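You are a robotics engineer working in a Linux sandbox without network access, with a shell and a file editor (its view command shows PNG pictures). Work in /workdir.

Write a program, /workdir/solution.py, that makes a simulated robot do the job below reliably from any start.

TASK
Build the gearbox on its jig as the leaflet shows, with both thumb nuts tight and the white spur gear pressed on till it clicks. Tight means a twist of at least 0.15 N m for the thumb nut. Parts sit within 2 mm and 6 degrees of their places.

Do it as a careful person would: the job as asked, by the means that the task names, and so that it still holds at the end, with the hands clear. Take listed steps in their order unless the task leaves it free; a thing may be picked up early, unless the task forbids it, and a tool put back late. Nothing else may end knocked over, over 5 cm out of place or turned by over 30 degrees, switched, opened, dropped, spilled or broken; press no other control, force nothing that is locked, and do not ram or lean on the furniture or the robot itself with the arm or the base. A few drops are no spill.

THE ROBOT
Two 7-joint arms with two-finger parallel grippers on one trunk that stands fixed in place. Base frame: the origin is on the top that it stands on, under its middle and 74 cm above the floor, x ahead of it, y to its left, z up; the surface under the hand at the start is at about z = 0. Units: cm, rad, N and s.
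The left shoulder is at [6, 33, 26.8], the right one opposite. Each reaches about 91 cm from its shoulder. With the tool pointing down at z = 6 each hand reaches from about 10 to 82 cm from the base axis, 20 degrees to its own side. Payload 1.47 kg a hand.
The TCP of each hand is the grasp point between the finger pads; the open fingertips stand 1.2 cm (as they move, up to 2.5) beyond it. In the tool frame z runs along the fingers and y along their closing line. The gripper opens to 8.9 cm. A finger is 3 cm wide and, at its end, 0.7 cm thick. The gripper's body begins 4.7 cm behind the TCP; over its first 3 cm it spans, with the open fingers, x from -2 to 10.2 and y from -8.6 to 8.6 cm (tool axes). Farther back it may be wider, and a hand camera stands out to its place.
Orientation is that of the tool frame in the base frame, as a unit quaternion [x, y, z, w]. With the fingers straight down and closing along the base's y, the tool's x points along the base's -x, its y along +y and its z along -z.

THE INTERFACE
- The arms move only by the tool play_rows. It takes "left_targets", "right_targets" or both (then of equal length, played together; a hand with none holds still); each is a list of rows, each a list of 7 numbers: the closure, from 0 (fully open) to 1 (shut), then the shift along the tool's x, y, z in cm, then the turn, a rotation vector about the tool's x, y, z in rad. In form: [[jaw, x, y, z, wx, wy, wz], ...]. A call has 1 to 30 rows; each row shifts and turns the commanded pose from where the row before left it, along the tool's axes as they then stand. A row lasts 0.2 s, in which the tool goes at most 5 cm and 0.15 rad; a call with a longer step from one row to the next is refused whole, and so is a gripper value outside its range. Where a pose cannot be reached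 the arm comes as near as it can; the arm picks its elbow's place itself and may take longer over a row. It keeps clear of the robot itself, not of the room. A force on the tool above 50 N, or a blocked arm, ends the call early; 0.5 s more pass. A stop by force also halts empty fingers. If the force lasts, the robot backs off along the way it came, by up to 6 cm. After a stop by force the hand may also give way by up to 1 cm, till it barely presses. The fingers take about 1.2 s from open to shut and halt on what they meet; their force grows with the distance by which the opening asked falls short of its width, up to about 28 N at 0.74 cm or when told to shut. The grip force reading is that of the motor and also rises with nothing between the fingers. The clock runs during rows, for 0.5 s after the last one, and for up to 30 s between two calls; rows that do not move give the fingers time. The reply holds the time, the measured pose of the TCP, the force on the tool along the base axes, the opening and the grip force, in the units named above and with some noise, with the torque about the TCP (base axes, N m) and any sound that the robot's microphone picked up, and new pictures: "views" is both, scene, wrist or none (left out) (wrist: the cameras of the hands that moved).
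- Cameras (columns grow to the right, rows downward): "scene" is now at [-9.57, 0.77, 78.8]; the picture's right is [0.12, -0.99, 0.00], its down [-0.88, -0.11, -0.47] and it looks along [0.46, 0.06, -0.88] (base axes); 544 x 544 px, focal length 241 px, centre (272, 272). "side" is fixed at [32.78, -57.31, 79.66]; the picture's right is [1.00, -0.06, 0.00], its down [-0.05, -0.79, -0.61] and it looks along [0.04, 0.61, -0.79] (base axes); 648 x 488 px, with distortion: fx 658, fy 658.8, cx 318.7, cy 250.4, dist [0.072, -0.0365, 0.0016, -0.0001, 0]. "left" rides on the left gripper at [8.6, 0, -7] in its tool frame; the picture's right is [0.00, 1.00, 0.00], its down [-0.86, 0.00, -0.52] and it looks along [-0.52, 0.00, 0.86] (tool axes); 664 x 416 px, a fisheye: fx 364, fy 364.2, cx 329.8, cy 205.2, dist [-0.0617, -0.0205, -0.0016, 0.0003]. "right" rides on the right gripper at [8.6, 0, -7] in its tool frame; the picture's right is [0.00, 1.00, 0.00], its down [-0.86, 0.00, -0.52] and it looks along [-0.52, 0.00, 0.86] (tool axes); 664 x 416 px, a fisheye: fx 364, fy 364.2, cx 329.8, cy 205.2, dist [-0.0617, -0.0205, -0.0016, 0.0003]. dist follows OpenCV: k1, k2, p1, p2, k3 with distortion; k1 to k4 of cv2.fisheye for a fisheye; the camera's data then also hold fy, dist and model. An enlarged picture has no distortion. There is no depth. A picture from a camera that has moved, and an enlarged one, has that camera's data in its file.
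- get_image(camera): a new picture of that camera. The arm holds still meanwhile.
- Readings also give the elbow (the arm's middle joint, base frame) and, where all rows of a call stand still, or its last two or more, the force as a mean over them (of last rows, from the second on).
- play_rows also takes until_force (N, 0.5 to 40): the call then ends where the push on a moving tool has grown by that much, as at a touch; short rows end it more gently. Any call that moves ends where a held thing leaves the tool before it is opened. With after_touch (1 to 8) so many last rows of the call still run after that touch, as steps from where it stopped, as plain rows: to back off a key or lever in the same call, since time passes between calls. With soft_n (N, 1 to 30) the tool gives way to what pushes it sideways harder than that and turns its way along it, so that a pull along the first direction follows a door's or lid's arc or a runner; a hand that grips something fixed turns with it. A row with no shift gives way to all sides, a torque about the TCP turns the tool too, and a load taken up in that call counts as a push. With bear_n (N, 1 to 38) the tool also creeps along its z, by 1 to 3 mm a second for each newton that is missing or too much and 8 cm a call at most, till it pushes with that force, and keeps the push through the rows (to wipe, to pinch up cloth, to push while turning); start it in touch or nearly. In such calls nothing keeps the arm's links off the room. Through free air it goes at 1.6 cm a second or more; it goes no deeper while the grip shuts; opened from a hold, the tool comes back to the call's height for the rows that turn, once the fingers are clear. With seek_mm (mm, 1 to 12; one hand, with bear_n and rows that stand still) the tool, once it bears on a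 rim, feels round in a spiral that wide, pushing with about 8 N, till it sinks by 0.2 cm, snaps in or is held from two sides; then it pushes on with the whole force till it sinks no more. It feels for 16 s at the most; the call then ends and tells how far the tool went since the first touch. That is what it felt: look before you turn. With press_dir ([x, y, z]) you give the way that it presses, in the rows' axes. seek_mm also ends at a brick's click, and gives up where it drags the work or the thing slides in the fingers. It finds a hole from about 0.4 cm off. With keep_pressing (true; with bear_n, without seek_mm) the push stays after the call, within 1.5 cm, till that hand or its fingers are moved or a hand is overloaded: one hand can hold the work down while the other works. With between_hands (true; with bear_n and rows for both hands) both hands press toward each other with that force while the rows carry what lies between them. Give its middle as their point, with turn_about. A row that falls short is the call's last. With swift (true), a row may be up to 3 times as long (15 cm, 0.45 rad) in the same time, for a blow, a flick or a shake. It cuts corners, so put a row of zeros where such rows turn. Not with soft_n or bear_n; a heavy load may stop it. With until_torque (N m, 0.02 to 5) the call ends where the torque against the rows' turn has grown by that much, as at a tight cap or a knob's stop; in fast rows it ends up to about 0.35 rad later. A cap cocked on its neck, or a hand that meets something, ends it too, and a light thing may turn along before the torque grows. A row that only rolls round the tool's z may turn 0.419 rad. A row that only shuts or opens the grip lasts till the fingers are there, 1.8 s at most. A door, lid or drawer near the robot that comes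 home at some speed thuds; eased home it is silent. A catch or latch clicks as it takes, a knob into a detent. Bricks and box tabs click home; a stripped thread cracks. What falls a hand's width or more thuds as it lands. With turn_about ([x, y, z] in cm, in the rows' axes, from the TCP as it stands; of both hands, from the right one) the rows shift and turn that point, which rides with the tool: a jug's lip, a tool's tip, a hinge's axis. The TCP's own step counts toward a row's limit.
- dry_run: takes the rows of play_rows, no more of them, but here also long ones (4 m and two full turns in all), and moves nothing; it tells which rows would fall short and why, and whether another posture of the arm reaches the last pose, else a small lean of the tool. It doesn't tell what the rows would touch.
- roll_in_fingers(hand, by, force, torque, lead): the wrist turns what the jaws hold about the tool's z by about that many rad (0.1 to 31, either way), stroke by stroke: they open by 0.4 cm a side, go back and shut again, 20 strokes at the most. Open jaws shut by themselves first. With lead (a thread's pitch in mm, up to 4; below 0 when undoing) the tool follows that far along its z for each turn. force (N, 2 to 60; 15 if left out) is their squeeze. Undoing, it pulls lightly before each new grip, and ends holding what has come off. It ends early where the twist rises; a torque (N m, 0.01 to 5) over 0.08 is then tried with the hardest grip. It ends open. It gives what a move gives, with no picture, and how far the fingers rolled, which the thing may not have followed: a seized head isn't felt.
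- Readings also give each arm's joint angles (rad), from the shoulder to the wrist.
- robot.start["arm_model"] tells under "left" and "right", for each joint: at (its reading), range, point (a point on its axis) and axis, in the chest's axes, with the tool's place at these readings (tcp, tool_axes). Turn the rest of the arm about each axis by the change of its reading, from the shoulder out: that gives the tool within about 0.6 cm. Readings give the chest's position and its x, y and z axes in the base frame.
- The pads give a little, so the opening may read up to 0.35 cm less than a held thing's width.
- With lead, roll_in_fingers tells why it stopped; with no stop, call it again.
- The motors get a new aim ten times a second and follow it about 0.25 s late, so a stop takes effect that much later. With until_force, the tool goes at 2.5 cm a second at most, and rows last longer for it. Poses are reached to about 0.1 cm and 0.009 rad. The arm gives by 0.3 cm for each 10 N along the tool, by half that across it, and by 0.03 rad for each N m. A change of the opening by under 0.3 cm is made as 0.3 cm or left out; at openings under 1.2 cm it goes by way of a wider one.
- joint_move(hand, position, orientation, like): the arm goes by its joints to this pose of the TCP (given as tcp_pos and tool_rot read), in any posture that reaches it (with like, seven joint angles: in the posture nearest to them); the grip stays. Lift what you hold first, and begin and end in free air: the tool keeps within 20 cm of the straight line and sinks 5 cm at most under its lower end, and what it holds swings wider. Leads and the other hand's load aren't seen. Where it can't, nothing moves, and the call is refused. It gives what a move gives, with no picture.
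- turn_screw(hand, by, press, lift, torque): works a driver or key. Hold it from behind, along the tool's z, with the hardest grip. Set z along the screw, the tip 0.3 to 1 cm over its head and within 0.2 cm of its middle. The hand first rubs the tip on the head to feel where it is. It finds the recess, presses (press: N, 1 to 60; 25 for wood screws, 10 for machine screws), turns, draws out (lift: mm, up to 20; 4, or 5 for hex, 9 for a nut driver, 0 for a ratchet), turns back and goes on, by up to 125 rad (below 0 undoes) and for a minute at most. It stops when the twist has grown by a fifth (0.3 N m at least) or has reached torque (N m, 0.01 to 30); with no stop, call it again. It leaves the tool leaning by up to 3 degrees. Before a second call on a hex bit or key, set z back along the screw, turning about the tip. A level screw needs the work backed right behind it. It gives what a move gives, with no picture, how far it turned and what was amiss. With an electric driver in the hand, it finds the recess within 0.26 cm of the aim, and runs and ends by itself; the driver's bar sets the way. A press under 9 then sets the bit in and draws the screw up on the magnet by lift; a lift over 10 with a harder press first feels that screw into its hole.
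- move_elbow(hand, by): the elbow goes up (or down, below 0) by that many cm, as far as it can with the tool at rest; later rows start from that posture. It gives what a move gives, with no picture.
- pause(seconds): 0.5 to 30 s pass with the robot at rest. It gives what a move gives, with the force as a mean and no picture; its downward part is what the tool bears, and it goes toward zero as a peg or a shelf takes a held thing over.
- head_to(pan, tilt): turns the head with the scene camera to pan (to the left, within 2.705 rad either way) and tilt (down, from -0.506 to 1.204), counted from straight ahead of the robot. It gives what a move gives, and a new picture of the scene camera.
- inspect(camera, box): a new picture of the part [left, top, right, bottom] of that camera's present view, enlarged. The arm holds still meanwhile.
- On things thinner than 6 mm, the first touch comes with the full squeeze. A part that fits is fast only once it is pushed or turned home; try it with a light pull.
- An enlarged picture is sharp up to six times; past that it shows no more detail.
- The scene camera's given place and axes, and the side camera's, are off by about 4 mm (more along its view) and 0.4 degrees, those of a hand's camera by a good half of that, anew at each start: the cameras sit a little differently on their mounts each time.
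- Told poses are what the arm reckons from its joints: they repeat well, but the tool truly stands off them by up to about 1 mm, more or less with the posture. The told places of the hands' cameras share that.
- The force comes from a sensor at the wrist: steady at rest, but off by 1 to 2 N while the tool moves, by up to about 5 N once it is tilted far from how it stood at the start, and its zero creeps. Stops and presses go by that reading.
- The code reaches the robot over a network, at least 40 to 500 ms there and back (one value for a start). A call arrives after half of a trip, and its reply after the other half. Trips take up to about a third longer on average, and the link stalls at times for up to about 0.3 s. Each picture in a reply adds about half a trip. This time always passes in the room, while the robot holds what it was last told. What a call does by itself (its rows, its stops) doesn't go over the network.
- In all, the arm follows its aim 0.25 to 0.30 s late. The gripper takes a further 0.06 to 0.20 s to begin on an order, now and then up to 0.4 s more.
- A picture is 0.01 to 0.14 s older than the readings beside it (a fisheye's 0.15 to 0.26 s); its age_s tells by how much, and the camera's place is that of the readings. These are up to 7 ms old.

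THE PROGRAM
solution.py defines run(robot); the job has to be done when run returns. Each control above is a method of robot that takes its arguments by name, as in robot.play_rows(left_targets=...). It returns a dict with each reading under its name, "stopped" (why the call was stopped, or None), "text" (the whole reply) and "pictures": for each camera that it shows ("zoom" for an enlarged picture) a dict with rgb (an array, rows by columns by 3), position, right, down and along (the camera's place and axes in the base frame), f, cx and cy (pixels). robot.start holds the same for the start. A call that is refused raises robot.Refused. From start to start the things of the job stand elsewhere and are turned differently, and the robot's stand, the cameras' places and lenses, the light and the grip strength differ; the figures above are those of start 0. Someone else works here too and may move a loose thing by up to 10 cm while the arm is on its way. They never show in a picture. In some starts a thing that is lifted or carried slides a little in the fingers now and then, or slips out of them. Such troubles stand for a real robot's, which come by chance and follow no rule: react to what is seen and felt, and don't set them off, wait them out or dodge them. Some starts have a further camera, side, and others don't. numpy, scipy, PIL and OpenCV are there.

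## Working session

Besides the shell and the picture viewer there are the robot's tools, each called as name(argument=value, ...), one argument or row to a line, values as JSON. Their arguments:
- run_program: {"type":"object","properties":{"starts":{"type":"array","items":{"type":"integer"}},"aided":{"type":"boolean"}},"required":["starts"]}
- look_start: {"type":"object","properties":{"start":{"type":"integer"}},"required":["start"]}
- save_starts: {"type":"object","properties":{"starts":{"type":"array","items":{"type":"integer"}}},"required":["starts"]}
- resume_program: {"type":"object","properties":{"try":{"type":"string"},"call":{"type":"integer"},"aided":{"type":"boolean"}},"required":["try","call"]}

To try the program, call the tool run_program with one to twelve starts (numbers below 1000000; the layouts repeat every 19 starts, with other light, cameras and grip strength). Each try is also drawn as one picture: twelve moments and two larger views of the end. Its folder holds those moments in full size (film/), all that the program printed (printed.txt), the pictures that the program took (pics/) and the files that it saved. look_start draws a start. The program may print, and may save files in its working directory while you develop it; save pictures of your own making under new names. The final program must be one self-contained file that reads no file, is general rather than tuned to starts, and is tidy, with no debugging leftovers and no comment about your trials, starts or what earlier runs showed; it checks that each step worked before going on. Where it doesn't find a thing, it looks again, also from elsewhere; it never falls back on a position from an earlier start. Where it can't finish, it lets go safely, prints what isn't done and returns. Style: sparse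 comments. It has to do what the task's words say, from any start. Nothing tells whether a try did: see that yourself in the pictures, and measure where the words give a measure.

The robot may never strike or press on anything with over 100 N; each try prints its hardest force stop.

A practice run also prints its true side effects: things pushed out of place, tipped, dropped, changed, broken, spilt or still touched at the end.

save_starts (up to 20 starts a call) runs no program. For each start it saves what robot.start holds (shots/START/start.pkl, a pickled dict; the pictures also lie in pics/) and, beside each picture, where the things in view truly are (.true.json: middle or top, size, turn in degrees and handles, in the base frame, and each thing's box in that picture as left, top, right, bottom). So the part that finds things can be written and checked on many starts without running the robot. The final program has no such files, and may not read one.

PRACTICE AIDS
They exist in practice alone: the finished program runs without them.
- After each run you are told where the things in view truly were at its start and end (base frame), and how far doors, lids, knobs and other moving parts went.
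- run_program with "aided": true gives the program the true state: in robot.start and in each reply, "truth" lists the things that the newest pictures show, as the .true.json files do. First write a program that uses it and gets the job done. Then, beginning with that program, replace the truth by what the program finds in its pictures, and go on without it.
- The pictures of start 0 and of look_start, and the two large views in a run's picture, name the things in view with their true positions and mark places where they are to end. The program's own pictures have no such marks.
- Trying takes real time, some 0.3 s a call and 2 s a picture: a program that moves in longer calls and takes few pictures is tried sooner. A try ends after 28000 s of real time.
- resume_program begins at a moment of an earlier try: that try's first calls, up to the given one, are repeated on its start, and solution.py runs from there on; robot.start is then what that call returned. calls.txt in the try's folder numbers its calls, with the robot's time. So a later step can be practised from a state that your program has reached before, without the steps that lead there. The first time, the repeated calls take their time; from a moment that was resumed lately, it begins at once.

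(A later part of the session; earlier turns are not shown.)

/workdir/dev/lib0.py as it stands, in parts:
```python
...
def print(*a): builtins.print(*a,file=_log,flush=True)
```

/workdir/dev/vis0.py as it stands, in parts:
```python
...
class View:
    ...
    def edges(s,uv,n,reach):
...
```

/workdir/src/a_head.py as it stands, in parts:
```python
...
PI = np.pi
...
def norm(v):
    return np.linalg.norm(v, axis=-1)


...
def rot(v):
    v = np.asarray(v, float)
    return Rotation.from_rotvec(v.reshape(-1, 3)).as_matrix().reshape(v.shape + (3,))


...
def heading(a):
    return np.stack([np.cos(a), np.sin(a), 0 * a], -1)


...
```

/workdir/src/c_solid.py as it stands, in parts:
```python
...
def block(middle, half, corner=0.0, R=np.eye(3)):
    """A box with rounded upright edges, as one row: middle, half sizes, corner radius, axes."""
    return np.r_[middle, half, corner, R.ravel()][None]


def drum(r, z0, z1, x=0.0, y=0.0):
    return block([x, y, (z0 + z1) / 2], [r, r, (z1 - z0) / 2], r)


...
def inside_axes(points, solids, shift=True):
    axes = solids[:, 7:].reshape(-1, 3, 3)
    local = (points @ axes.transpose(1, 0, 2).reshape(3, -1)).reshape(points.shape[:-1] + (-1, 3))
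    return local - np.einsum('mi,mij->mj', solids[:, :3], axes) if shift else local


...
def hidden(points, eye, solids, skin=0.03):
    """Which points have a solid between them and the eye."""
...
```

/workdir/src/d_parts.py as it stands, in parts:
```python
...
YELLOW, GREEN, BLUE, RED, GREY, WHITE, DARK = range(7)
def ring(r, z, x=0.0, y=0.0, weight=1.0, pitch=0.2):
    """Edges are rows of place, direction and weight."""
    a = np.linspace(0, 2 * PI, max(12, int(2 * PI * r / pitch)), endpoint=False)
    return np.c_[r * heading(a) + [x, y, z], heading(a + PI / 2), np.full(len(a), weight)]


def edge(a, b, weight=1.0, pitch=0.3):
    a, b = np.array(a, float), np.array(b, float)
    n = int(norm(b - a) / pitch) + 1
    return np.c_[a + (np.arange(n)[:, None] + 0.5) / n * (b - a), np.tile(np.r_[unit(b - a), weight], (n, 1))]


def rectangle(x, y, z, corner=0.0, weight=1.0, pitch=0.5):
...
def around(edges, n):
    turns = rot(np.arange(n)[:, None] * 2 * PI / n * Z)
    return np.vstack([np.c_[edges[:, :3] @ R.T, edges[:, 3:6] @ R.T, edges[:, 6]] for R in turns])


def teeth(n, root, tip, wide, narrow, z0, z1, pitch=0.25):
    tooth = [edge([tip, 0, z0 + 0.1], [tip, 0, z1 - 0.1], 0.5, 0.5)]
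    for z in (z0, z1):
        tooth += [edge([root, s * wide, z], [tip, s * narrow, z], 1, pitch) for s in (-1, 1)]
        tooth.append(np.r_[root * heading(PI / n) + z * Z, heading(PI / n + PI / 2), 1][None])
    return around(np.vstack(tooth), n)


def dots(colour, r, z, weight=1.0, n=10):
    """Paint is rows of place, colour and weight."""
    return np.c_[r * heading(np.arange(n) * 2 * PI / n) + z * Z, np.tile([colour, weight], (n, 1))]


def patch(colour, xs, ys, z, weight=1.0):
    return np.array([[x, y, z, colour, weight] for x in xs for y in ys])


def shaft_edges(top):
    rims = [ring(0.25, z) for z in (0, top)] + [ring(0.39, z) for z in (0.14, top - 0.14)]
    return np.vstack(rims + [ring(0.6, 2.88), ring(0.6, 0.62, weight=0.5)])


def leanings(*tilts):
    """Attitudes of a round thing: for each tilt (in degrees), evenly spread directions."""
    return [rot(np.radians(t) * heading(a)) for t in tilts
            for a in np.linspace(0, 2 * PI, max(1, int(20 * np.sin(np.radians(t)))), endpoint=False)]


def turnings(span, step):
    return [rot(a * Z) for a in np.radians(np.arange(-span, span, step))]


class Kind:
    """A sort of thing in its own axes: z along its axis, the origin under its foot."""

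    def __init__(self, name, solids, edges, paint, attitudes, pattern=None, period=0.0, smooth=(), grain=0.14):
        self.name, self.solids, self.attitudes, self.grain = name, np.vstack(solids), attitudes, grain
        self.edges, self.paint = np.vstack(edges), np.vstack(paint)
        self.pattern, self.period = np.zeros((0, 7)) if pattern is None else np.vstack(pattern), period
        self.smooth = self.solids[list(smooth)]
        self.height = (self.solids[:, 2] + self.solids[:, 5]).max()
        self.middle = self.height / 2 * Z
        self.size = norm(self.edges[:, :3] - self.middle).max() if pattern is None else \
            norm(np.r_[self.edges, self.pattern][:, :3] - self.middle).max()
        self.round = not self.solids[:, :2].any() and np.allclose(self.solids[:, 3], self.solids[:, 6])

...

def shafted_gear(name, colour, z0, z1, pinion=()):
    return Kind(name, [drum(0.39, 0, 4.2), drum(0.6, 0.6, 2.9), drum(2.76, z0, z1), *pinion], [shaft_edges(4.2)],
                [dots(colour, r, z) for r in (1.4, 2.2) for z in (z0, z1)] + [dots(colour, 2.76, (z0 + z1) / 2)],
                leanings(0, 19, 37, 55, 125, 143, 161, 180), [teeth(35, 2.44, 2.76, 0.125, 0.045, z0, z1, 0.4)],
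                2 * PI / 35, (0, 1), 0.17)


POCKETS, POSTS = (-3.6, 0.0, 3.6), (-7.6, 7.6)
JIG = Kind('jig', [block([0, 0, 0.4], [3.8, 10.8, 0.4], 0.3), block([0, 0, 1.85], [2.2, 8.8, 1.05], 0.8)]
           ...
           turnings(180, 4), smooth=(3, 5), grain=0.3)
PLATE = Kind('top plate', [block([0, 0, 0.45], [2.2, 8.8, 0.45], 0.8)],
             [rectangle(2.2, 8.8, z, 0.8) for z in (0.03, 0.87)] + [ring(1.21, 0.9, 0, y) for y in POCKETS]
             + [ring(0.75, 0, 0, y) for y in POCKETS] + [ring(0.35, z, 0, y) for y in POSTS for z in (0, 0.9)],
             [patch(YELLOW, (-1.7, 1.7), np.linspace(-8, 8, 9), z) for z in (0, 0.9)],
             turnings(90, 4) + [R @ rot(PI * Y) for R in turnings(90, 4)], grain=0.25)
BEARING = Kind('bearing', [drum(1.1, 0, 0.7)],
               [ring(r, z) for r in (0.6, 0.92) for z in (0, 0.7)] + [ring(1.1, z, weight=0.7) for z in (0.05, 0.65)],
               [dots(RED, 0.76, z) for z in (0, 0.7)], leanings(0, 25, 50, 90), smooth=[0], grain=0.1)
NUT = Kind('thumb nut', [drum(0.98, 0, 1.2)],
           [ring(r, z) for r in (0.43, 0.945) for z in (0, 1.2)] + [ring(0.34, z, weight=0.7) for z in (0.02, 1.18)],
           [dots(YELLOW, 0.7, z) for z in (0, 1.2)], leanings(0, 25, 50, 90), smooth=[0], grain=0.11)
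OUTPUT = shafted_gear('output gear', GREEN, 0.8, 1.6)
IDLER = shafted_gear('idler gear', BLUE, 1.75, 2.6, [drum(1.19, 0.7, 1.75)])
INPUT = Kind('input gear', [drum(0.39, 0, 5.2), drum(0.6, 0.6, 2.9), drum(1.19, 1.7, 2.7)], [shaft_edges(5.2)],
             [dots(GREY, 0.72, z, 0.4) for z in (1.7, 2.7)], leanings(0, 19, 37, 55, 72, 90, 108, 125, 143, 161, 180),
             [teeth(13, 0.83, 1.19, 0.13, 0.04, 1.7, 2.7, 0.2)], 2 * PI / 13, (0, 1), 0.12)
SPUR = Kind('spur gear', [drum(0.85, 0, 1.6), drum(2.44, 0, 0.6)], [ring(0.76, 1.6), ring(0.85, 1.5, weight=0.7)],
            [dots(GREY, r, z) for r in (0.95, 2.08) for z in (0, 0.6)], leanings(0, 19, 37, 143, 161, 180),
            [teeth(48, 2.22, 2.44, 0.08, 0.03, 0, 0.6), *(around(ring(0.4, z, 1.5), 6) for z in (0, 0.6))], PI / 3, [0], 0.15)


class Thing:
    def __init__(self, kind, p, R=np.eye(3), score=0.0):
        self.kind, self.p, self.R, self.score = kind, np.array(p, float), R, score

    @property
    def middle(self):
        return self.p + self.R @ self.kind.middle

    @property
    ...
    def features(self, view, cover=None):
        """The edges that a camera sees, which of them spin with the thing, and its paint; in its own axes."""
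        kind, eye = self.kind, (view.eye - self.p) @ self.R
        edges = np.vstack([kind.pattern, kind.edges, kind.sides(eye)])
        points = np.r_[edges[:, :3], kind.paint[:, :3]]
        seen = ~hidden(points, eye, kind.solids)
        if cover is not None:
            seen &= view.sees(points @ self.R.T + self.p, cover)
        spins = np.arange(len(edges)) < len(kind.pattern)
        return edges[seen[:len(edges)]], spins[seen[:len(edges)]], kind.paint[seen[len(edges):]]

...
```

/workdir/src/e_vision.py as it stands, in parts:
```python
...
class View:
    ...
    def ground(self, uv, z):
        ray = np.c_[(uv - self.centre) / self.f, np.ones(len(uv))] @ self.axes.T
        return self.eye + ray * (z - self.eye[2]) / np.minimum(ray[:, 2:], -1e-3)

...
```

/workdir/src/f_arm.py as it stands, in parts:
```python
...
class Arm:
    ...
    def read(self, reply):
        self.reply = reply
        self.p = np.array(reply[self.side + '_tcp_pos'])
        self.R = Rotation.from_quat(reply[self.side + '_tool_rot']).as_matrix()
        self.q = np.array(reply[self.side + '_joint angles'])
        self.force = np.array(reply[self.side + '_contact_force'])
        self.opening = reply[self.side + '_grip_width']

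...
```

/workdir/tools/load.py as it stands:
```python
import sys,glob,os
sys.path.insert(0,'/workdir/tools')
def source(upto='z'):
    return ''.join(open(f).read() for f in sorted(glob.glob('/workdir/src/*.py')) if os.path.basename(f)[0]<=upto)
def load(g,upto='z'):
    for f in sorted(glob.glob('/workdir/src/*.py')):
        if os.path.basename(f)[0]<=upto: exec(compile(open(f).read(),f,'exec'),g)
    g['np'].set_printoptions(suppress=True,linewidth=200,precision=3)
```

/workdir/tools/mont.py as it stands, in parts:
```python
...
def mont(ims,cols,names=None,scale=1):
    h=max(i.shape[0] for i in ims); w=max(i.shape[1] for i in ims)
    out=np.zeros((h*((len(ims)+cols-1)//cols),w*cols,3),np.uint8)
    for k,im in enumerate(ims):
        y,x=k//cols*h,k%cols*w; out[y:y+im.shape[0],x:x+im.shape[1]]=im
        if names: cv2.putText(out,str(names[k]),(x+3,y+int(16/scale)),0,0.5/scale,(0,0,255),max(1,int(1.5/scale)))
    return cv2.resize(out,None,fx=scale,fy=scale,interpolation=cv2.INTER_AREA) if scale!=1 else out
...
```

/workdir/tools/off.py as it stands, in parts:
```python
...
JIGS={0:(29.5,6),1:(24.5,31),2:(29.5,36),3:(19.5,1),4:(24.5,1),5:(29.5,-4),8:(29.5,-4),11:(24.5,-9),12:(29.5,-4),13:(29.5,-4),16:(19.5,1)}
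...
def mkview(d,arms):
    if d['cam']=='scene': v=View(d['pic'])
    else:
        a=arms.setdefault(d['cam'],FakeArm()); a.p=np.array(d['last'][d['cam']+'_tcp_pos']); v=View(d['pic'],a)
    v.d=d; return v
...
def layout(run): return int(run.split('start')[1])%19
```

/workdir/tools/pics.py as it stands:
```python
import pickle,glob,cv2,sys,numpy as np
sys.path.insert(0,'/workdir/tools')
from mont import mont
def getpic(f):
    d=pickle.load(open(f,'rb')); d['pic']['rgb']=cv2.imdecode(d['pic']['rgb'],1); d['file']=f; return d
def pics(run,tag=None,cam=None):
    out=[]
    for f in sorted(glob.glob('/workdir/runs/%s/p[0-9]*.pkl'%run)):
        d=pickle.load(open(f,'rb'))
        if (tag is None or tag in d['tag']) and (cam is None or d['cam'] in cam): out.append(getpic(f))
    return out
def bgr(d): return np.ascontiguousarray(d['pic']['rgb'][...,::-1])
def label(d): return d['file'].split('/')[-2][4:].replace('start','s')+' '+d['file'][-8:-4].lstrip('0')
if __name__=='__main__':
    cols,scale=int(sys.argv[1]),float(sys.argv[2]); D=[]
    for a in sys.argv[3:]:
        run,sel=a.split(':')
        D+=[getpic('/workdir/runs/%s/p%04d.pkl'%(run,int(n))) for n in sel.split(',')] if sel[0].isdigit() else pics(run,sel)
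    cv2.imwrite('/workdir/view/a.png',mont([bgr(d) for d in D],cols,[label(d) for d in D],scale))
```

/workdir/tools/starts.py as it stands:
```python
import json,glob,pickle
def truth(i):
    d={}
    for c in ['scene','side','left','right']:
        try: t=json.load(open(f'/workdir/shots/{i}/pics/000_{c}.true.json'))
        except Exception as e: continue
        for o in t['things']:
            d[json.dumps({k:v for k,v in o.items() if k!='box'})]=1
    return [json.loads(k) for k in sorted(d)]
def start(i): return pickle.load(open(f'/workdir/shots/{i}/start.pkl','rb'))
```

View /workdir/view/a.png

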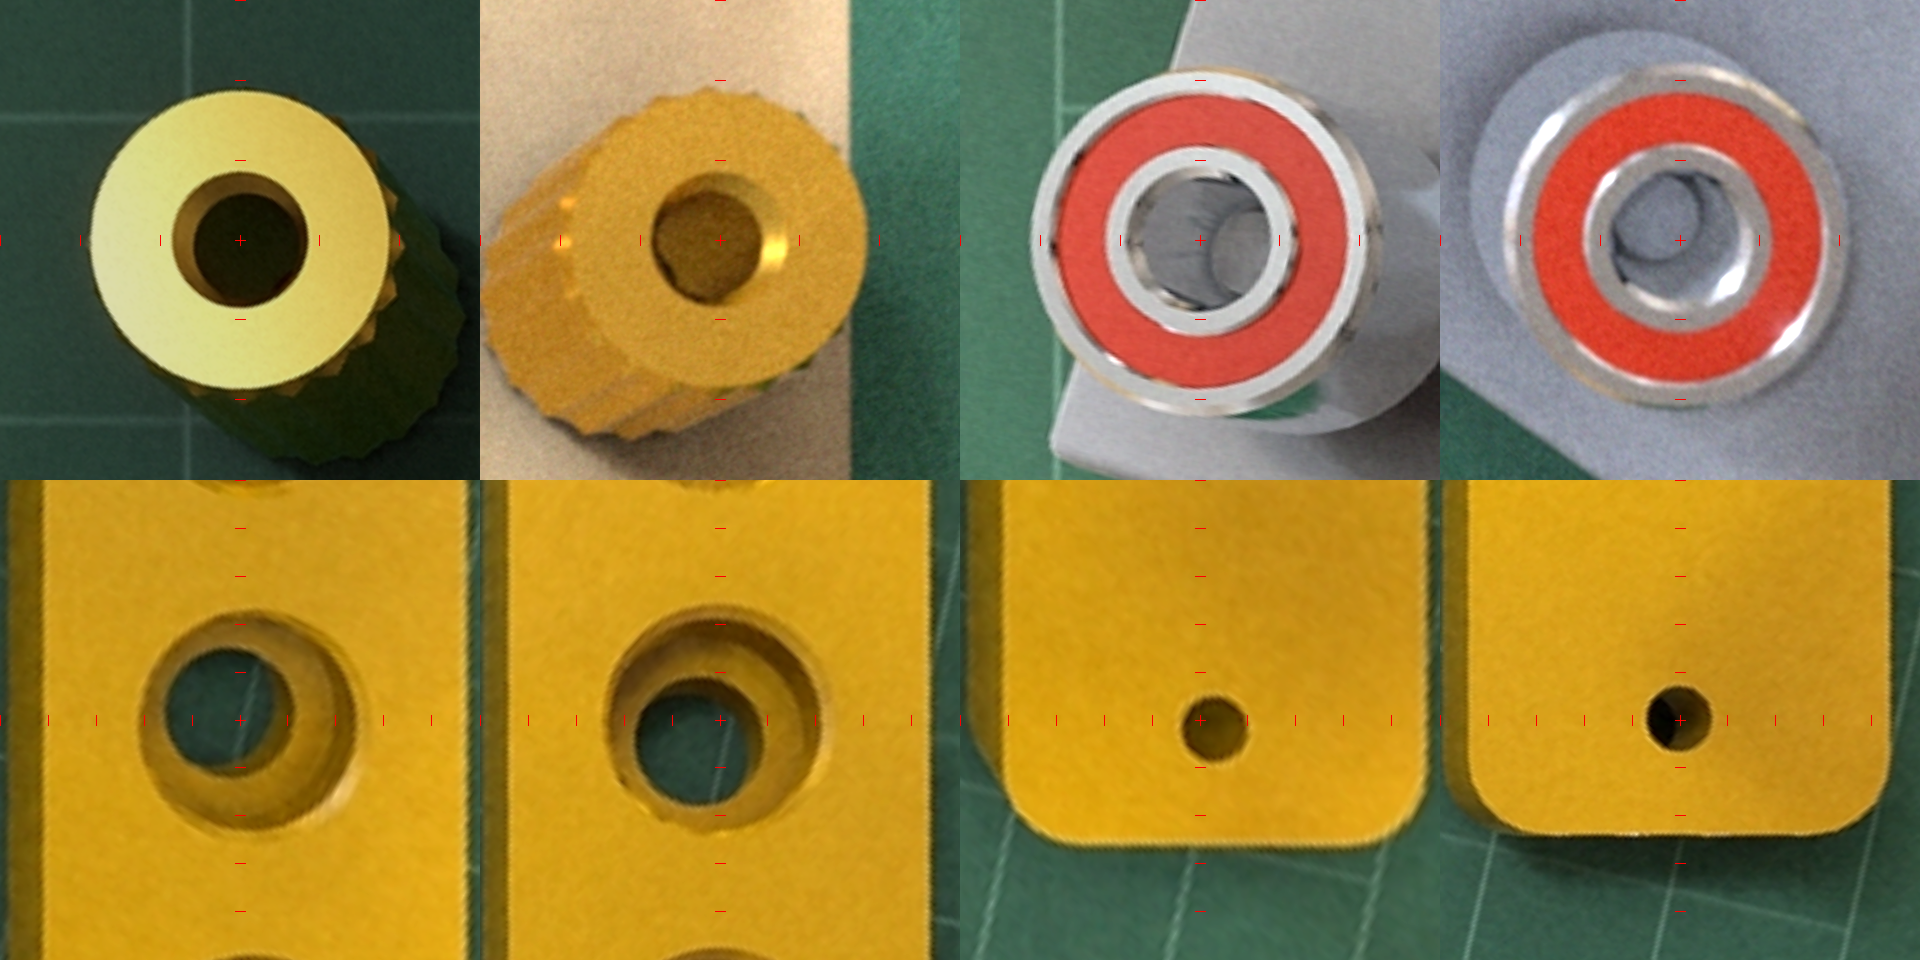

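```bash
cd /workdir; python3 - <<'EOF'
s=open('src/d_parts.py').read()
a=s.index('def teeth('); b=s.index('def dots(')
s=s[:a]+'''def teeth(n, tip, z0, z1):
    root, waist = tip - 0.325, tip - 0.17
    tooth = [edge([tip - 0.02, 0, z0 + 0.1], [tip - 0.02, 0, z1 - 0.1], 0.5, 0.5)]
    for z in (z0, z1):
        for s in (-1, 1):
            tooth += [edge([root, s * 0.113, z], [waist, s * 0.105, z], 0.6), edge([waist, s * 0.11, z], [tip, s * 0.035, z])]
        tooth.append(np.r_[root * heading(PI / n) + z * Z, heading(PI / n + PI / 2), 1][None])
    return around(np.vstack(tooth), n)


'''+s[b:]
s=s.replace("def __init__(self, name, solids, edges, paint, attitudes, pattern=None, period=0.0, smooth=(), grain=0.14):",
"def __init__(self, name, solids, edges, paint, attitudes, halo=(), pattern=(), period=0.0, smooth=(), grain=0.14):")
s=s.replace("""        self.pattern, self.period = np.zeros((0, 7)) if pattern is None else np.vstack(pattern), period
""","""        self.halo = np.vstack([np.zeros((0, 5)), *halo]) * [1, 1, 1, 1, -1]
        self.pattern, self.period = np.vstack([np.zeros((0, 7)), *pattern]), period
""")
s=s.replace("""norm(self.edges[:, :3] - self.middle).max() if pattern is None else \\
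            norm(np.r_[self.edges, self.pattern][:, :3] - self.middle).max()""","norm(np.r_[self.edges, self.pattern][:, :3] - self.middle).max()")
a=s.index('def shafted_gear('); b=s.index('POCKETS, POSTS')
s=s[:a]+'''def shafted_gear(name, colour, z0, z1, pinion=(), pinion_teeth=()):
    return Kind(name, [drum(0.4, 0, 4.2), drum(0.61, 0.6, 2.9), drum(2.69, z0, z1), *pinion], [shaft_edges(4.2)],
                [dots(colour, r, z) for r in (1.3, 2.2) for z in (z0, z1)] + [dots(colour, 2.69, (z0 + z1) / 2), *pinion_teeth],
                leanings(0, 19, 37, 55, 125, 143, 161, 180), [dots(colour, 2.95, z, n=16) for z in (z0 - 0.15, z1 + 0.15)],
                [teeth(34, 2.7, z0, z1)], 2 * PI / 34, (0, 1), 0.17)


'''+s[b:]
a=s.index('PLATE = Kind('); b=s.index('class Thing')
s=s[:a]+'''PLATE = Kind('top plate', [block([0, 0, 0.45], [2.2, 8.8, 0.45], 0.8)],
             [rectangle(2.2, 8.8, z, 0.8) for z in (0.02, 0.88)] + [ring(1.14, 0.87, 0, y) for y in POCKETS]
             + [ring(0.67, 0, 0, y) for y in POCKETS] + [ring(0.34, z, 0, y) for y in POSTS for z in (0, 0.9)],
             [patch(YELLOW, (-1.7, 1.7), np.linspace(-8, 8, 9), z) for z in (0, 0.9)],
             turnings(90, 4) + [R @ rot(PI * Y) for R in turnings(90, 4)],
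             [patch(YELLOW, (-2.9, 2.9), np.linspace(-8, 8, 7), 0.45), patch(YELLOW, (-1, 1), (-9.5, 9.5), 0.45)], grain=0.25)
BEARING = Kind('bearing', [drum(1.1, 0, 0.7)],
               [ring(r, z, pitch=0.13) for r in (0.59, 0.91) for z in (0, 0.7)] + [ring(1.09, z, weight=0.5) for z in (0.05, 0.65)],
               [dots(RED, 0.75, z, n=14) for z in (0, 0.7)], leanings(0, 25, 50, 90), smooth=[0], grain=0.1)
NUT = Kind('thumb nut', [drum(0.98, 0, 1.2)],
           [ring(r, z, pitch=0.13) for r in (0.425, 0.94) for z in (0, 1.2)] + [ring(0.33, z, weight=0.5) for z in (0.02, 1.18)],
           [dots(YELLOW, 0.7, z) for z in (0, 1.2)], leanings(0, 25, 50, 90), [dots(YELLOW, 1.25, z, 0.7) for z in (0, 1.2)],
           smooth=[0], grain=0.11)
OUTPUT = shafted_gear('output gear', GREEN, 0.8, 1.6)
IDLER = shafted_gear('idler gear', BLUE, 1.75, 2.6, [drum(1.19, 0.7, 1.75)], [dots(BLUE, 1.19, 1.1), dots(BLUE, 0.8, 0.7)])
INPUT = Kind('input gear', [drum(0.4, 0, 5.2), drum(0.61, 0.6, 2.9), drum(1.19, 1.7, 2.7)], [shaft_edges(5.2)],
             [dots(GREY, 0.75, z, 0.4) for z in (1.7, 2.7)], leanings(0, 19, 37, 55, 72, 90, 108, 125, 143, 161, 180),
             (), [teeth(14, 1.19, 1.7, 2.7)], 2 * PI / 14, (0, 1), 0.12)
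SPUR = Kind('spur gear', [drum(0.85, 0, 1.6), drum(2.36, 0, 0.6)],
            [ring(0.76, 1.6), ring(0.85, 1.5, weight=0.6), *(ring(2.15, z, weight=0.4) for z in (0, 0.6)),
             *(around(edge([2.17, 0, z], [2.35, 0, z], 0.4), 46) for z in (0, 0.6))],
            [dots(GREY, r, z) for r in (0.95, 2.0) for z in (0, 0.6)] + [dots(GREY, 0.4, 1.6, n=4)],
            leanings(0, 19, 37, 143, 161, 180), [dots(GREY, 2.7, z, 0.5) for z in (0, 0.6)],
            [around(ring(0.385, z, 1.46), 6) for z in (0, 0.6)], PI / 3, [0], 0.15)


'''+s[b:]
s=s.replace("[ring(0.39, z) for z in (0.14, top - 0.14)]","[ring(0.4, z) for z in (0.14, top - 0.14)]").replace("[ring(0.25, z) for z in (0, top)]","[ring(0.26, z) for z in (0, top)]").replace("[ring(0.6, 2.88), ring(0.6, 0.62, weight=0.5)]","[ring(0.6, 2.88), ring(0.6, 0.62, weight=0.5)]")
s=s.replace("""        points = np.r_[edges[:, :3], kind.paint[:, :3]]
""","""        halo = kind.halo[~hidden(kind.halo[:, :3], 2 * kind.halo[:, :3] - eye, kind.solids, -0.15)]
        paint = np.r_[kind.paint, halo]
        points = np.r_[edges[:, :3], paint[:, :3]]
""").replace("kind.paint[seen[len(edges):]]","paint[seen[len(edges):]]")
open('src/d_parts.py','w').write(s)
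s=open('src/c_solid.py').read()
s=s.replace("local = (points @ axes.transpose(1, 0, 2).reshape(3, -1)).reshape(points.shape[:-1] + (-1, 3))","local = (points @ axes.transpose(1, 0, 2).reshape(3, -1)).reshape(points.shape[:-1] + (len(solids), 3))")
open('src/c_solid.py','w').write(s)
EOF
for k in idler output input spur thumb bearing plate; do echo $k; python3 dev/t_part.py $k; cp view/a.png view/$k.png; done
```

```text
idler
start11 r * tilt 0 0 [0.03 0.04 0.02] g [0.36 0.31 0.26 0.26] c [0.76 0.68 0.28 0.27] [0.79 0.81] 0.5 0.5 0.2
start13 r * tilt 38 38 [-0.04 -0.03  0.12] g [0.41 0.39 0.35 0.32] c [0.75 0.69 0.38 0.32] [0.73 0.51] 0.5 0.5 0.2
start1 r * tilt 37 38 [ 0.33 -0.04  0.44] g [0.29 0.28 0.22 0.19] c [0.44 0.37 0.29 0.16] [0.3  0.29] 0.5 0.6 0.2
start12 r * tilt 38 38 [-0.1  -0.08  0.04] g [0.28 0.25 0.24 0.23] c [0.59 0.25 0.38 0.22] [0.58 0.67] 0.5 0.5 0.2
start16 r * tilt 0 0 [-0.1  -0.07 -0.07] g [0.34 0.32 0.32 0.28] c [0.73 0.29 0.29 0.65] [0.76 0.67] 0.5 0.6 0.1
start2 r   tilt 0 1 [ 0.01  0.04 -0.07] g [0.34 0.29 0.26 0.24] c [0.72 0.67 0.71 0.72] [0.47 0.42] 0.5 0.6 0.2
start3 r * tilt 0 1 [-0.03  0.06 -0.03] g [0.37 0.32 0.29 0.28] c [0.72 0.64 0.27 0.27] [0.56 0.72] 0.5 0.5 0.2
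start4 r * tilt 38 142 [-0.05  0.07  0.18] g [0.43 0.36 0.34 0.32] c [0.45 0.39 0.56 0.39] [0.6  0.65] 0.5 0.6 0.2
start5 r * tilt 0 0 [ 0.01  0.05 -0.01] g [0.4  0.35 0.29 0.28] c [0.77 0.7  0.38 0.75] [0.77 0.79] 0.5 0.5 0.2
start8 r * tilt 0 1 [ 0.02 -0.03  0.03] g [0.36 0.3  0.26 0.24] c [0.72 0.65 0.68 0.62] [0.78 0.5 ] 0.6 0.5 0.2
output
start11 r * tilt 0 0 [0.03 0.05 0.02] g [0.38 0.31 0.29 0.23] c [0.71 0.28 0.27 0.59] [0.73 0.7 ] 0.5 0.6 0.2
start13 r * tilt 19 19 [-0.07  0.04  0.03] g [0.38 0.33 0.32 0.27] c [0.65 0.32 0.29 0.33] [0.62 0.37] 0.5 0.5 0.2
start1 l   tilt 0 2 [0.03 0.02 0.17] g [0.37 0.24 0.24 0.22] c [0.55 0.32 0.28 0.22] [0.39 0.32] 0.6 0.6 0.2
start12 r * tilt 20 20 [-0.01 -0.04 -0.05] g [0.34 0.24 0.23 0.22] c [0.7  0.43 0.24 0.39] [0.76 0.71] 0.5 0.5 0.2
start16 l   tilt 0 0 [ 0.1  -0.04 -0.06] g [0.31 0.23 0.2  0.19] c [0.62 0.45 0.25 0.21] [0.78 0.73] 0.5 0.5 0.2
start2 l * tilt 0 0 [-0.01  0.11 -0.08] g [0.31 0.23 0.22 0.22] c [0.72 0.44 0.3  0.5 ] [0.8  0.75] 0.6 0.5 0.2
start3 r * tilt 0 0 [ 0.    0.02 -0.01] g [0.29 0.2  0.19 0.17] c [0.6  0.22 0.21 0.18] [0.72 0.75] 0.5 0.5 0.2
start4 l   tilt 0 0 [-0.1  -0.17 -0.01] g [0.34 0.23 0.22 0.22] c [0.52 0.45 0.24 0.21] [0.84 0.15] 0.5 0.6 0.1
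start5 r * tilt 0 0 [-0.04  0.01 -0.08] g [0.29 0.22 0.2  0.19] c [0.68 0.62 0.26 0.64] [0.8  0.79] 0.5 0.5 0.2
start8 l   tilt 0 0 [-0.1   0.21  0.02] g [0.28 0.26 0.25 0.19] c [0.22 0.52 0.2  0.21] [0.14 0.83] 0.5 0.6 0.1
input
start11 r * tilt 0 0 [-0.02  0.07  0.14] g [0.43 0.3  0.27 0.26] c [0.66 0.31 0.24 0.29] [0.68 0.7 ] 0.9 0.4 0.2
start13 r * tilt 36 36 [-0.01  0.09  0.08] g [0.37 0.3  0.25 0.23] c [0.55 0.28 0.25 0.24] [0.64 0.56] 0.9 0.4 0.1
start1 l   tilt 0 0 [-0.13  0.06  0.27] g [0.39 0.26 0.24 0.22] c [0.62 0.19 0.43 0.21] [0.65 0.49] 0.9 0.4 0.1
start12 r * tilt 0 0 [ 0.06 -0.1   0.04] g [0.42 0.24 0.23 0.23] c [0.67 0.64 0.24 0.31] [0.68 0.68] 0.9 0.3 0.2
start16 r * tilt 0 0 [ 0.   -0.13 -0.07] g [0.41 0.26 0.24 0.23] c [0.68 0.3  0.3  0.25] [0.69 0.6 ] 0.9 0.3 0.2
start2 l * tilt 0 0 [ 0.01  0.04 -0.03] g [0.45 0.26 0.26 0.26] c [0.74 0.28 0.23 0.52] [0.71 0.71] 0.9 0.3 0.1
start3 r * tilt 0 0 [-0.05  0.09  0.06] g [0.44 0.31 0.26 0.25] c [0.66 0.28 0.29 0.32] [0.65 0.67] 0.9 0.3 0.1
start4 r * tilt 0 0 [-0.01  0.03  0.09] g [0.44 0.27 0.25 0.24] c [0.73 0.29 0.64 0.28] [0.72 0.72] 0.9 0.3 0.2
start5 r * tilt 0 0 [-0.    0.07  0.01] g [0.4  0.25 0.25 0.25] c [0.66 0.64 0.65 0.21] [0.64 0.63] 0.9 0.3 0.2
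start8 r * tilt 0 0 [-0.03 -0.06  0.03] g [0.38 0.21 0.19 0.19] c [0.64 0.63 0.63 0.23] [0.55 0.66] 0.9 0.3 0.2
spur
start11 r * tilt 0 0 [-0.    0.02  0.05] g [0.45 0.27 0.26 0.25] c [0.76 0.32 0.35 0.34] [0.54 0.55] 0.4 0.4 0.1
start13 r * tilt 22 23 [-0.08  0.11  0.12] g [0.35 0.31 0.31 0.28] c [0.63 0.36 0.63 0.29] [0.22 0.64] 0.3 0.4 0.2
start1 r * tilt 0 1 [-0.   -0.04 -0.12] g [0.38 0.25 0.24 0.24] c [0.79 0.29 0.25 0.3 ] [0.58 0.45] 0.3 0.4 0.2
start12 r * tilt 14 14 [ 0.07 -0.13 -0.05] g [0.36 0.35 0.32 0.31] c [0.72 0.54 0.55 0.37] [0.57 0.54] 0.3 0.4 0.2
start16 r * tilt 0 0 [-0.08 -0.1  -0.07] g [0.4  0.27 0.25 0.25] c [0.78 0.28 0.33 0.33] [0.51 0.55] 0.3 0.4 0.2
start2 r   tilt 12 11 [-0.09  0.08 -0.15] g [0.44 0.3  0.29 0.29] c [0.69 0.72 0.36 0.68] [0.41 0.41] 0.4 0.4 0.2
start3 l   tilt 0 1 [ 0.03 -0.1  -0.37] g [0.32 0.31 0.31 0.29] c [0.65 0.31 0.35 0.28] [0.49 0.55] 0.3 0.4 0.1
start4 r * tilt 0 1 [0.02 0.05 0.02] g [0.39 0.3  0.27 0.26] c [0.79 0.36 0.33 0.32] [0.65 0.62] 0.3 0.4 0.2
start5 r * tilt 14 14 [ 0.03 -0.05 -0.02] g [0.37 0.32 0.31 0.25] c [0.76 0.75 0.73 0.52] [0.6  0.56] 0.3 0.4 0.2
start8 r * tilt 16 15 [-0.01  0.04  0.02] g [0.23 0.19 0.17 0.17] c [0.6  0.61 0.29 0.54] [0.28 0.46] 0.4 0.4 0.2
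thumb
start11 r * tilt 0 1 [0.01 0.1  0.  ] g [0.9  0.62 0.6  0.58] c [0.91 0.6  0.88 0.77] [0.83 0.37] 0.4 0.4 0.3
start11 r * tilt 0 2 [-0.06  0.06  0.04] g [0.89 0.67 0.62 0.54] c [0.85 0.58 0.83 0.58] [0.67 0.53] 0.5 0.6 0.2
start13 r * tilt 0 1 [-0.    0.08  0.11] g [0.88 0.59 0.57 0.5 ] c [0.91 0.75 0.85 0.91] [0.74 0.66] 0.3 0.3 0.2
start13 l   tilt 0 4 [-0.21 -0.02 -0.42] g [0.61 0.54 0.47 0.46] c [0.58 0.48 0.48 0.5 ] [0.59 0.29] 0.3 0.3 0.1
start1 r * tilt 0 0 [ 0.01  0.02 -0.03] g [0.87 0.58 0.54 0.52] c [0.93 0.63 0.9  0.71] [0.83 0.72] 0.3 0.3 0.1
start1 r * tilt 0 0 [ 0.2  -0.01  0.09] g [0.86 0.55 0.55 0.54] c [0.85 0.51 0.51 0.56] [0.71 0.29] 0.3 0.3 0.2
start12 r * tilt 0 0 [ 0.12 -0.05 -0.11] g [0.89 0.58 0.57 0.55] c [0.85 0.74 0.75 0.79] [0.7  0.37] 0.3 0.3 0.2
start12 l   tilt 0 3 [-0.    0.02  0.18] g [0.87 0.59 0.57 0.5 ] c [0.85 0.76 0.74 0.77] [0.53 0.54] 0.3 0.3 0.2
start16 r * tilt 0 1 [-0.09 -0.08 -0.15] g [0.83 0.55 0.53 0.5 ] c [0.8  0.61 0.67 0.8 ] [0.7  0.29] 0.3 0.3 0.2
start16 r * tilt 0 1 [ 0.05 -0.18  0.01] g [0.87 0.5  0.48 0.48] c [0.83 0.77 0.68 0.82] [0.28 0.84] 0.3 0.4 0.2
start2 r   tilt 0 1 [-0.12  0.14  0.1 ] g [0.87 0.57 0.56 0.56] c [0.77 0.77 0.52 0.52] [0.28 0.73] 0.3 0.3 0.2
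start2 l * tilt 0 1 [0.02 0.08 0.06] g [0.96 0.71 0.68 0.6 ] c [0.96 0.66 0.8  0.54] [0.73 0.68] 0.3 0.3 0.1
start3 r * tilt 0 1 [-0.04 -0.01 -0.02] g [0.79 0.5  0.48 0.45] c [0.82 0.72 0.67 0.8 ] [0.83 0.44] 0.2 0.3 0.2
start3 r * tilt 0 1 [-0.04  0.   -0.01] g [0.84 0.49 0.48 0.47] c [0.9  0.76 0.88 0.86] [0.73 0.8 ] 0.3 0.3 0.2
start4 l   tilt 0 0 [ 0.07 -0.18  0.02] g [0.69 0.51 0.49 0.49] c [0.62 0.49 0.41 0.43] [0.23 0.87] 0.2 0.3 0.2
start4 r * tilt 0 1 [-0.01  0.08  0.03] g [0.91 0.57 0.53 0.52] c [0.94 0.63 0.94 0.52] [0.69 0.78] 0.2 0.3 0.2
start5 r * tilt 0 1 [-0.04  0.07 -0.03] g [0.87 0.57 0.57 0.56] c [0.9  0.6  0.61 0.7 ] [0.68 0.83] 0.3 0.3 0.2
start5 r * tilt 0 1 [-0.03  0.   -0.07] g [0.9  0.57 0.55 0.55] c [0.9  0.73 0.57 0.87] [0.7  0.64] 0.3 0.3 0.2
start8 r * tilt 0 4 [-0.09  0.01 -0.09] g [0.82 0.56 0.54 0.54] c [0.89 0.8  0.59 0.58] [0.6  0.59] 0.3 0.3 0.2
start8 r * tilt 0 3 [-0.11 -0.02 -0.1 ] g [0.81 0.55 0.53 0.53] c [0.87 0.77 0.8  0.59] [0.58 0.72] 0.3 0.3 0.2
bearing
start11 r * tilt 0 1 [ 0.05  0.12 -0.05] g [0.96 0.79 0.71 0.59] c [0.97 0.96 0.95 0.97] [0.85 0.87] 0.3 0.3 0.1
start13 r * tilt 0 2 [-0.06  0.03 -0.02] g [0.94 0.74 0.66 0.58] c [0.93 0.92 0.93 0.92] [0.63 0.53] 0.3 0.4 0.1
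start1 l   tilt 0 1 [-0.08 -0.12  0.15] g [0.89 0.7  0.62 0.54] c [0.85 0.85 0.85 0.85] [0.84 0.3 ] 0.3 0.4 0.1
start12 r * tilt 0 1 [ 0.12 -0.1  -0.13] g [0.96 0.75 0.66 0.6 ] c [0.94 0.89 0.86 0.93] [0.8  0.77] 0.2 0.3 0.2
start16 r * tilt 0 1 [-0.01 -0.08 -0.1 ] g [0.97 0.71 0.62 0.62] c [0.95 0.95 0.93 0.95] [0.8  0.76] 0.2 0.3 0.1
start2 l * tilt 0 1 [-0.12  0.09 -0.1 ] g [0.96 0.76 0.7  0.59] c [0.96 0.95 0.95 0.95] [0.67 0.72] 0.2 0.3 0.1
start3 r * tilt 0 1 [-0.07  0.09 -0.08] g [0.91 0.61 0.61 0.5 ] c [0.89 0.53 0.53 0.88] [0.69 0.75] 0.3 0.3 0.1
start4 r * tilt 0 0 [-0.    0.02 -0.01] g [0.92 0.58 0.54 0.5 ] c [0.93 0.48 0.48 0.93] [0.78 0.81] 0.3 0.3 0.2
start5 r * tilt 0 1 [-0.01 -0.07 -0.2 ] g [0.94 0.79 0.71 0.59] c [0.94 0.93 0.93 0.94] [0.52 0.79] 0.2 0.3 0.1
start8 r * tilt 0 1 [-0.1   0.06 -0.19] g [0.88 0.68 0.59 0.56] c [0.83 0.81 0.84 0.85] [0.6  0.78] 0.2 0.3 0.2
plate
start11 r * tilt 0 0 [-0.04  0.02 -0.06] g [0.9  0.89 0.59 0.47] c [1.06 0.97 0.86 0.9 ] [0.74 0.81] 0.7 0.6 0.0
start13 r * tilt 0 0 [-0.03  0.08 -0.01] g [0.87 0.83 0.64 0.57] c [1.01 0.92 0.83 0.66] [0.69 0.65] 0.7 0.5 0.0
start1 l   tilt 0 2 [ 0.01 -0.01  0.38] g [0.92 0.88 0.63 0.6 ] c [1.01 0.96 0.93 0.91] [0.44 0.69] 0.7 0.5 0.0
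start12 r * tilt 0 1 [-0.   -0.06 -0.04] g [0.84 0.84 0.66 0.65] c [1.01 0.94 0.83 0.88] [0.82 0.82] 0.7 0.5 0.0
start16 r * tilt 0 1 [-0.02 -0.12 -0.1 ] g [0.95 0.89 0.64 0.51] c [1.08 1.   1.08 0.9 ] [0.88 0.76] 0.8 0.5 0.0
start2 l * tilt 0 1 [-0.01  0.14 -0.04] g [0.93 0.92 0.62 0.52] c [1.09 1.02 0.63 0.55] [0.79 0.85] 0.8 0.6 0.0
start3 r * tilt 0 1 [-0.08  0.06  0.07] g [0.95 0.94 0.62 0.6 ] c [1.02 0.96 0.83 0.68] [0.16 0.91] 0.8 0.5 0.0
start4 r * tilt 0 1 [-0.01  0.07 -0.07] g [0.88 0.83 0.57 0.45] c [1.   0.93 0.79 0.64] [0.74 0.67] 0.8 0.6 0.0
start5 r * tilt 0 1 [ 0.03  0.05 -0.09] g [0.88 0.84 0.58 0.48] c [1.03 0.96 0.77 0.71] [0.65 0.8 ] 0.8 0.6 0.0
start8 r * tilt 0 1 [-0.03 -0.02 -0.06] g [0.89 0.87 0.65 0.53] c [1.08 0.98 0.68 0.59] [0.66 0.8 ] 0.7 0.6 0.0
```

```bash
cd /workdir; cat > /tmp/m.py <<'EOF'
exec(open('/workdir/tools/off.py').read())
ims=[]
for run in ['013_start1','013_start5','013_start8','012_start13','013_start12','013_start2']:
    d=pics(run,'wide')[0]; v=mkview(d,{}); ims.append(bgr(d)[40:400])
    for o in d['truth']:
        if 'leaflet' in o['name']: print(run,o['name'],np.array(o['centre'][:2])-JIGS[layout(run)],o['yaw'],o['size'])
cv2.imwrite('/workdir/view/a.png',mont(ims,3,scale=1.15))
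EOF
cat tools/mont.py; python3 /tmp/m.py
```

```text
import sys,pickle,cv2,numpy as np
def load(f):
    if f.endswith('.pkl'):
        r=pickle.load(open(f,'rb')); p=r['pictures'] if 'pictures' in r else {'x':r}
        return cv2.cvtColor(list(p.values())[0]['rgb'],cv2.COLOR_RGB2BGR)
    return cv2.imread(f)
def mont(ims,cols,names=None,scale=1):
    h=max(i.shape[0] for i in ims); w=max(i.shape[1] for i in ims)
    out=np.zeros((h*((len(ims)+cols-1)//cols),w*cols,3),np.uint8)
    for k,im in enumerate(ims):
        y,x=k//cols*h,k%cols*w; out[y:y+im.shape[0],x:x+im.shape[1]]=im
        if names: cv2.putText(out,str(names[k]),(x+3,y+int(16/scale)),0,0.5/scale,(0,0,255),max(1,int(1.5/scale)))
    return cv2.resize(out,None,fx=scale,fy=scale,interpolation=cv2.INTER_AREA) if scale!=1 else out
if __name__=='__main__':
    out,cols,scale=sys.argv[1],int(sys.argv[2]),float(sys.argv[3]); fs=sys.argv[4:]
    cv2.imwrite(out,mont([load(f) for f in fs],cols,[f.split('/')[-1].rsplit('.',1)[0] for f in fs],scale))
```

View /workdir/view/a.png

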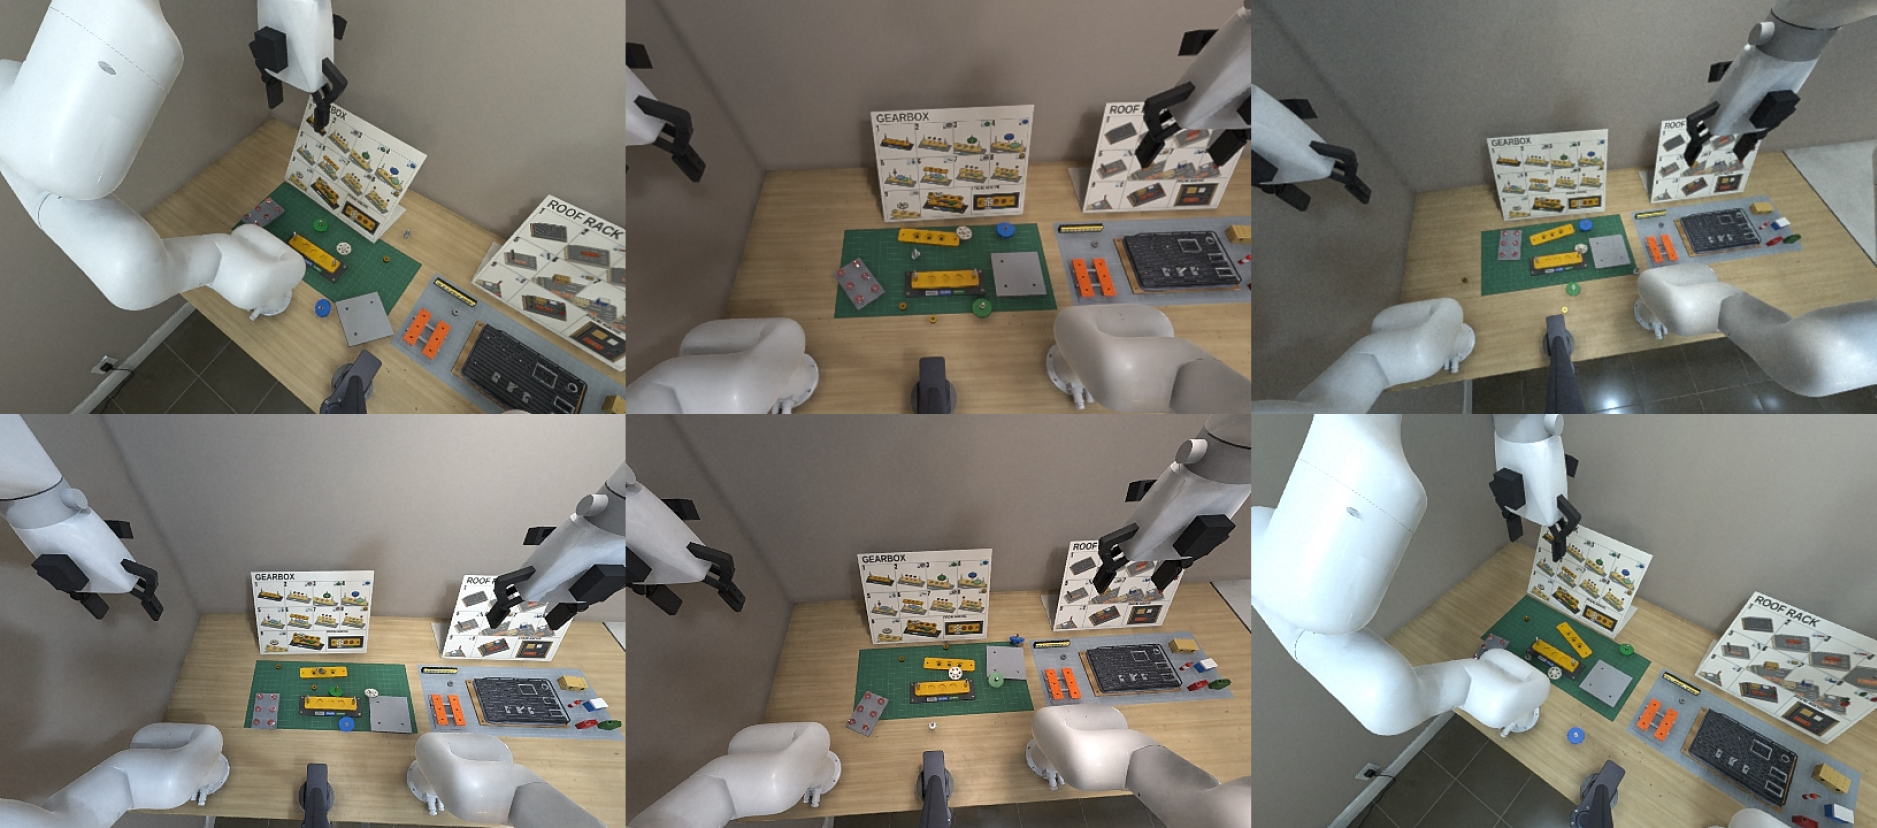

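```bash
cd /workdir; cat > /tmp/m.py <<'EOF'
exec(open('/workdir/tools/off.py').read())
v=mkview(pics('013_start5','wide')[0],{})
f=lambda x,y: np.array([[(x-625.6)/1.15,y/1.15+40]])
print(v.ground(f(882,221),0),v.ground(f(1023,217),0),v.ground(f(870,112),26.5),v.ground(f(1033,105),26.5), v.ground(f(1084,212),0),v.ground(f(1105,103),26.5),v.ground(f(1069,168),0))
from starts import truth
for i in range(19):
    T=truth(i); print(i,[(o['centre'][:2],o['yaw']) for o in T if 'leaflet' in o['name']][:2],[(o['centre'],o['yaw'],o['size']) for o in T if 'board' in o['name']][:1])
ims=[]
for run in ['013_start3','013_start5']:
    for d in pics(run,'bearing'): ims.append(bgr(d))
cv2.imwrite('/workdir/view/a.png',mont(ims,4,scale=0.6))
EOF
python3 /tmp/m.py
```

```text
[[51.039 14.099  0.   ]] [[ 50.69  -29.051   0.   ]] [[65.401 13.725 26.5  ]] [[ 66.408 -28.211  26.5  ]] [[ 51.795 -48.257   0.   ]] [[ 66.415 -47.052  26.5  ]] [[ 70.609 -48.153   0.   ]]
0 [([62.4, 14.7], -88.0)] [([24.9, 22.5, 0.8], -77.0, [8.4, 13.4, 1.6])]
1 [] [([24.0, -6.1, 1.7], 0.0, [11.2, 3.2, 0.6])]
2 [] [([29.0, -1.1, 1.7], 0.0, [11.2, 3.2, 0.6])]
3 [([51.7, -0.3], -87.0)] [([20.0, 21.6, 0.8], -72.0, [8.4, 13.4, 1.6])]
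4 [([56.1, 7.6], -84.0)] [([13.2, 18.0, 0.8], -118.0, [8.4, 13.4, 1.6])]
5 [([60.9, -7.7], -88.0)] [([30.5, 19.3, 0.8], -55.0, [8.4, 13.4, 1.6])]
6 [([61.1, 4.9], -90.0)] [([29.0, -31.1, 1.7], 0.0, [11.2, 3.2, 0.6])]
7 [([60.6, 3.5], -88.0)] [([32.5, 26.2, 0.8], -96.0, [8.4, 13.4, 1.6])]
8 [([61.0, -6.2], -92.0)] [([40.1, 13.5, 0.8], -98.0, [8.4, 13.4, 1.6])]
9 [([57.2, 3.7], -89.0)] [([25.3, 21.7, 0.8], -115.0, [8.4, 13.4, 1.6])]
10 [([56.9, 5.5], -88.0)] [([32.1, 18.9, 0.8], -113.0, [8.4, 13.4, 1.6])]
11 [([54.8, -16.3], -89.0)] [([26.5, 15.8, 0.8], -118.0, [8.4, 13.4, 1.6])]
12 [([59.8, -1.0], -90.0)] [([29.0, -41.1, 1.7], 0.0, [11.2, 3.2, 0.6])]
13 [([62.0, 3.2], -87.0)] [([27.0, 18.2, 0.8], -89.0, [8.4, 13.4, 1.6])]
14 [([60.0, -10.8], -93.0)] [([29.0, -41.1, 1.7], 0.0, [11.2, 3.2, 0.6])]
15 [([60.3, 9.2], -93.0)] [([36.6, 28.5, 0.8], -125.0, [8.4, 13.4, 1.6])]
16 [([50.1, -1.6], -88.0)] []
17 [([59.5, -3.6], -95.0)] [([38.2, 19.1, 0.8], -86.0, [8.4, 13.4, 1.6])]
18 [([61.5, 7.7], -88.0)] [([35.4, 29.8, 0.8], -75.0, [8.4, 13.4, 1.6])]
```

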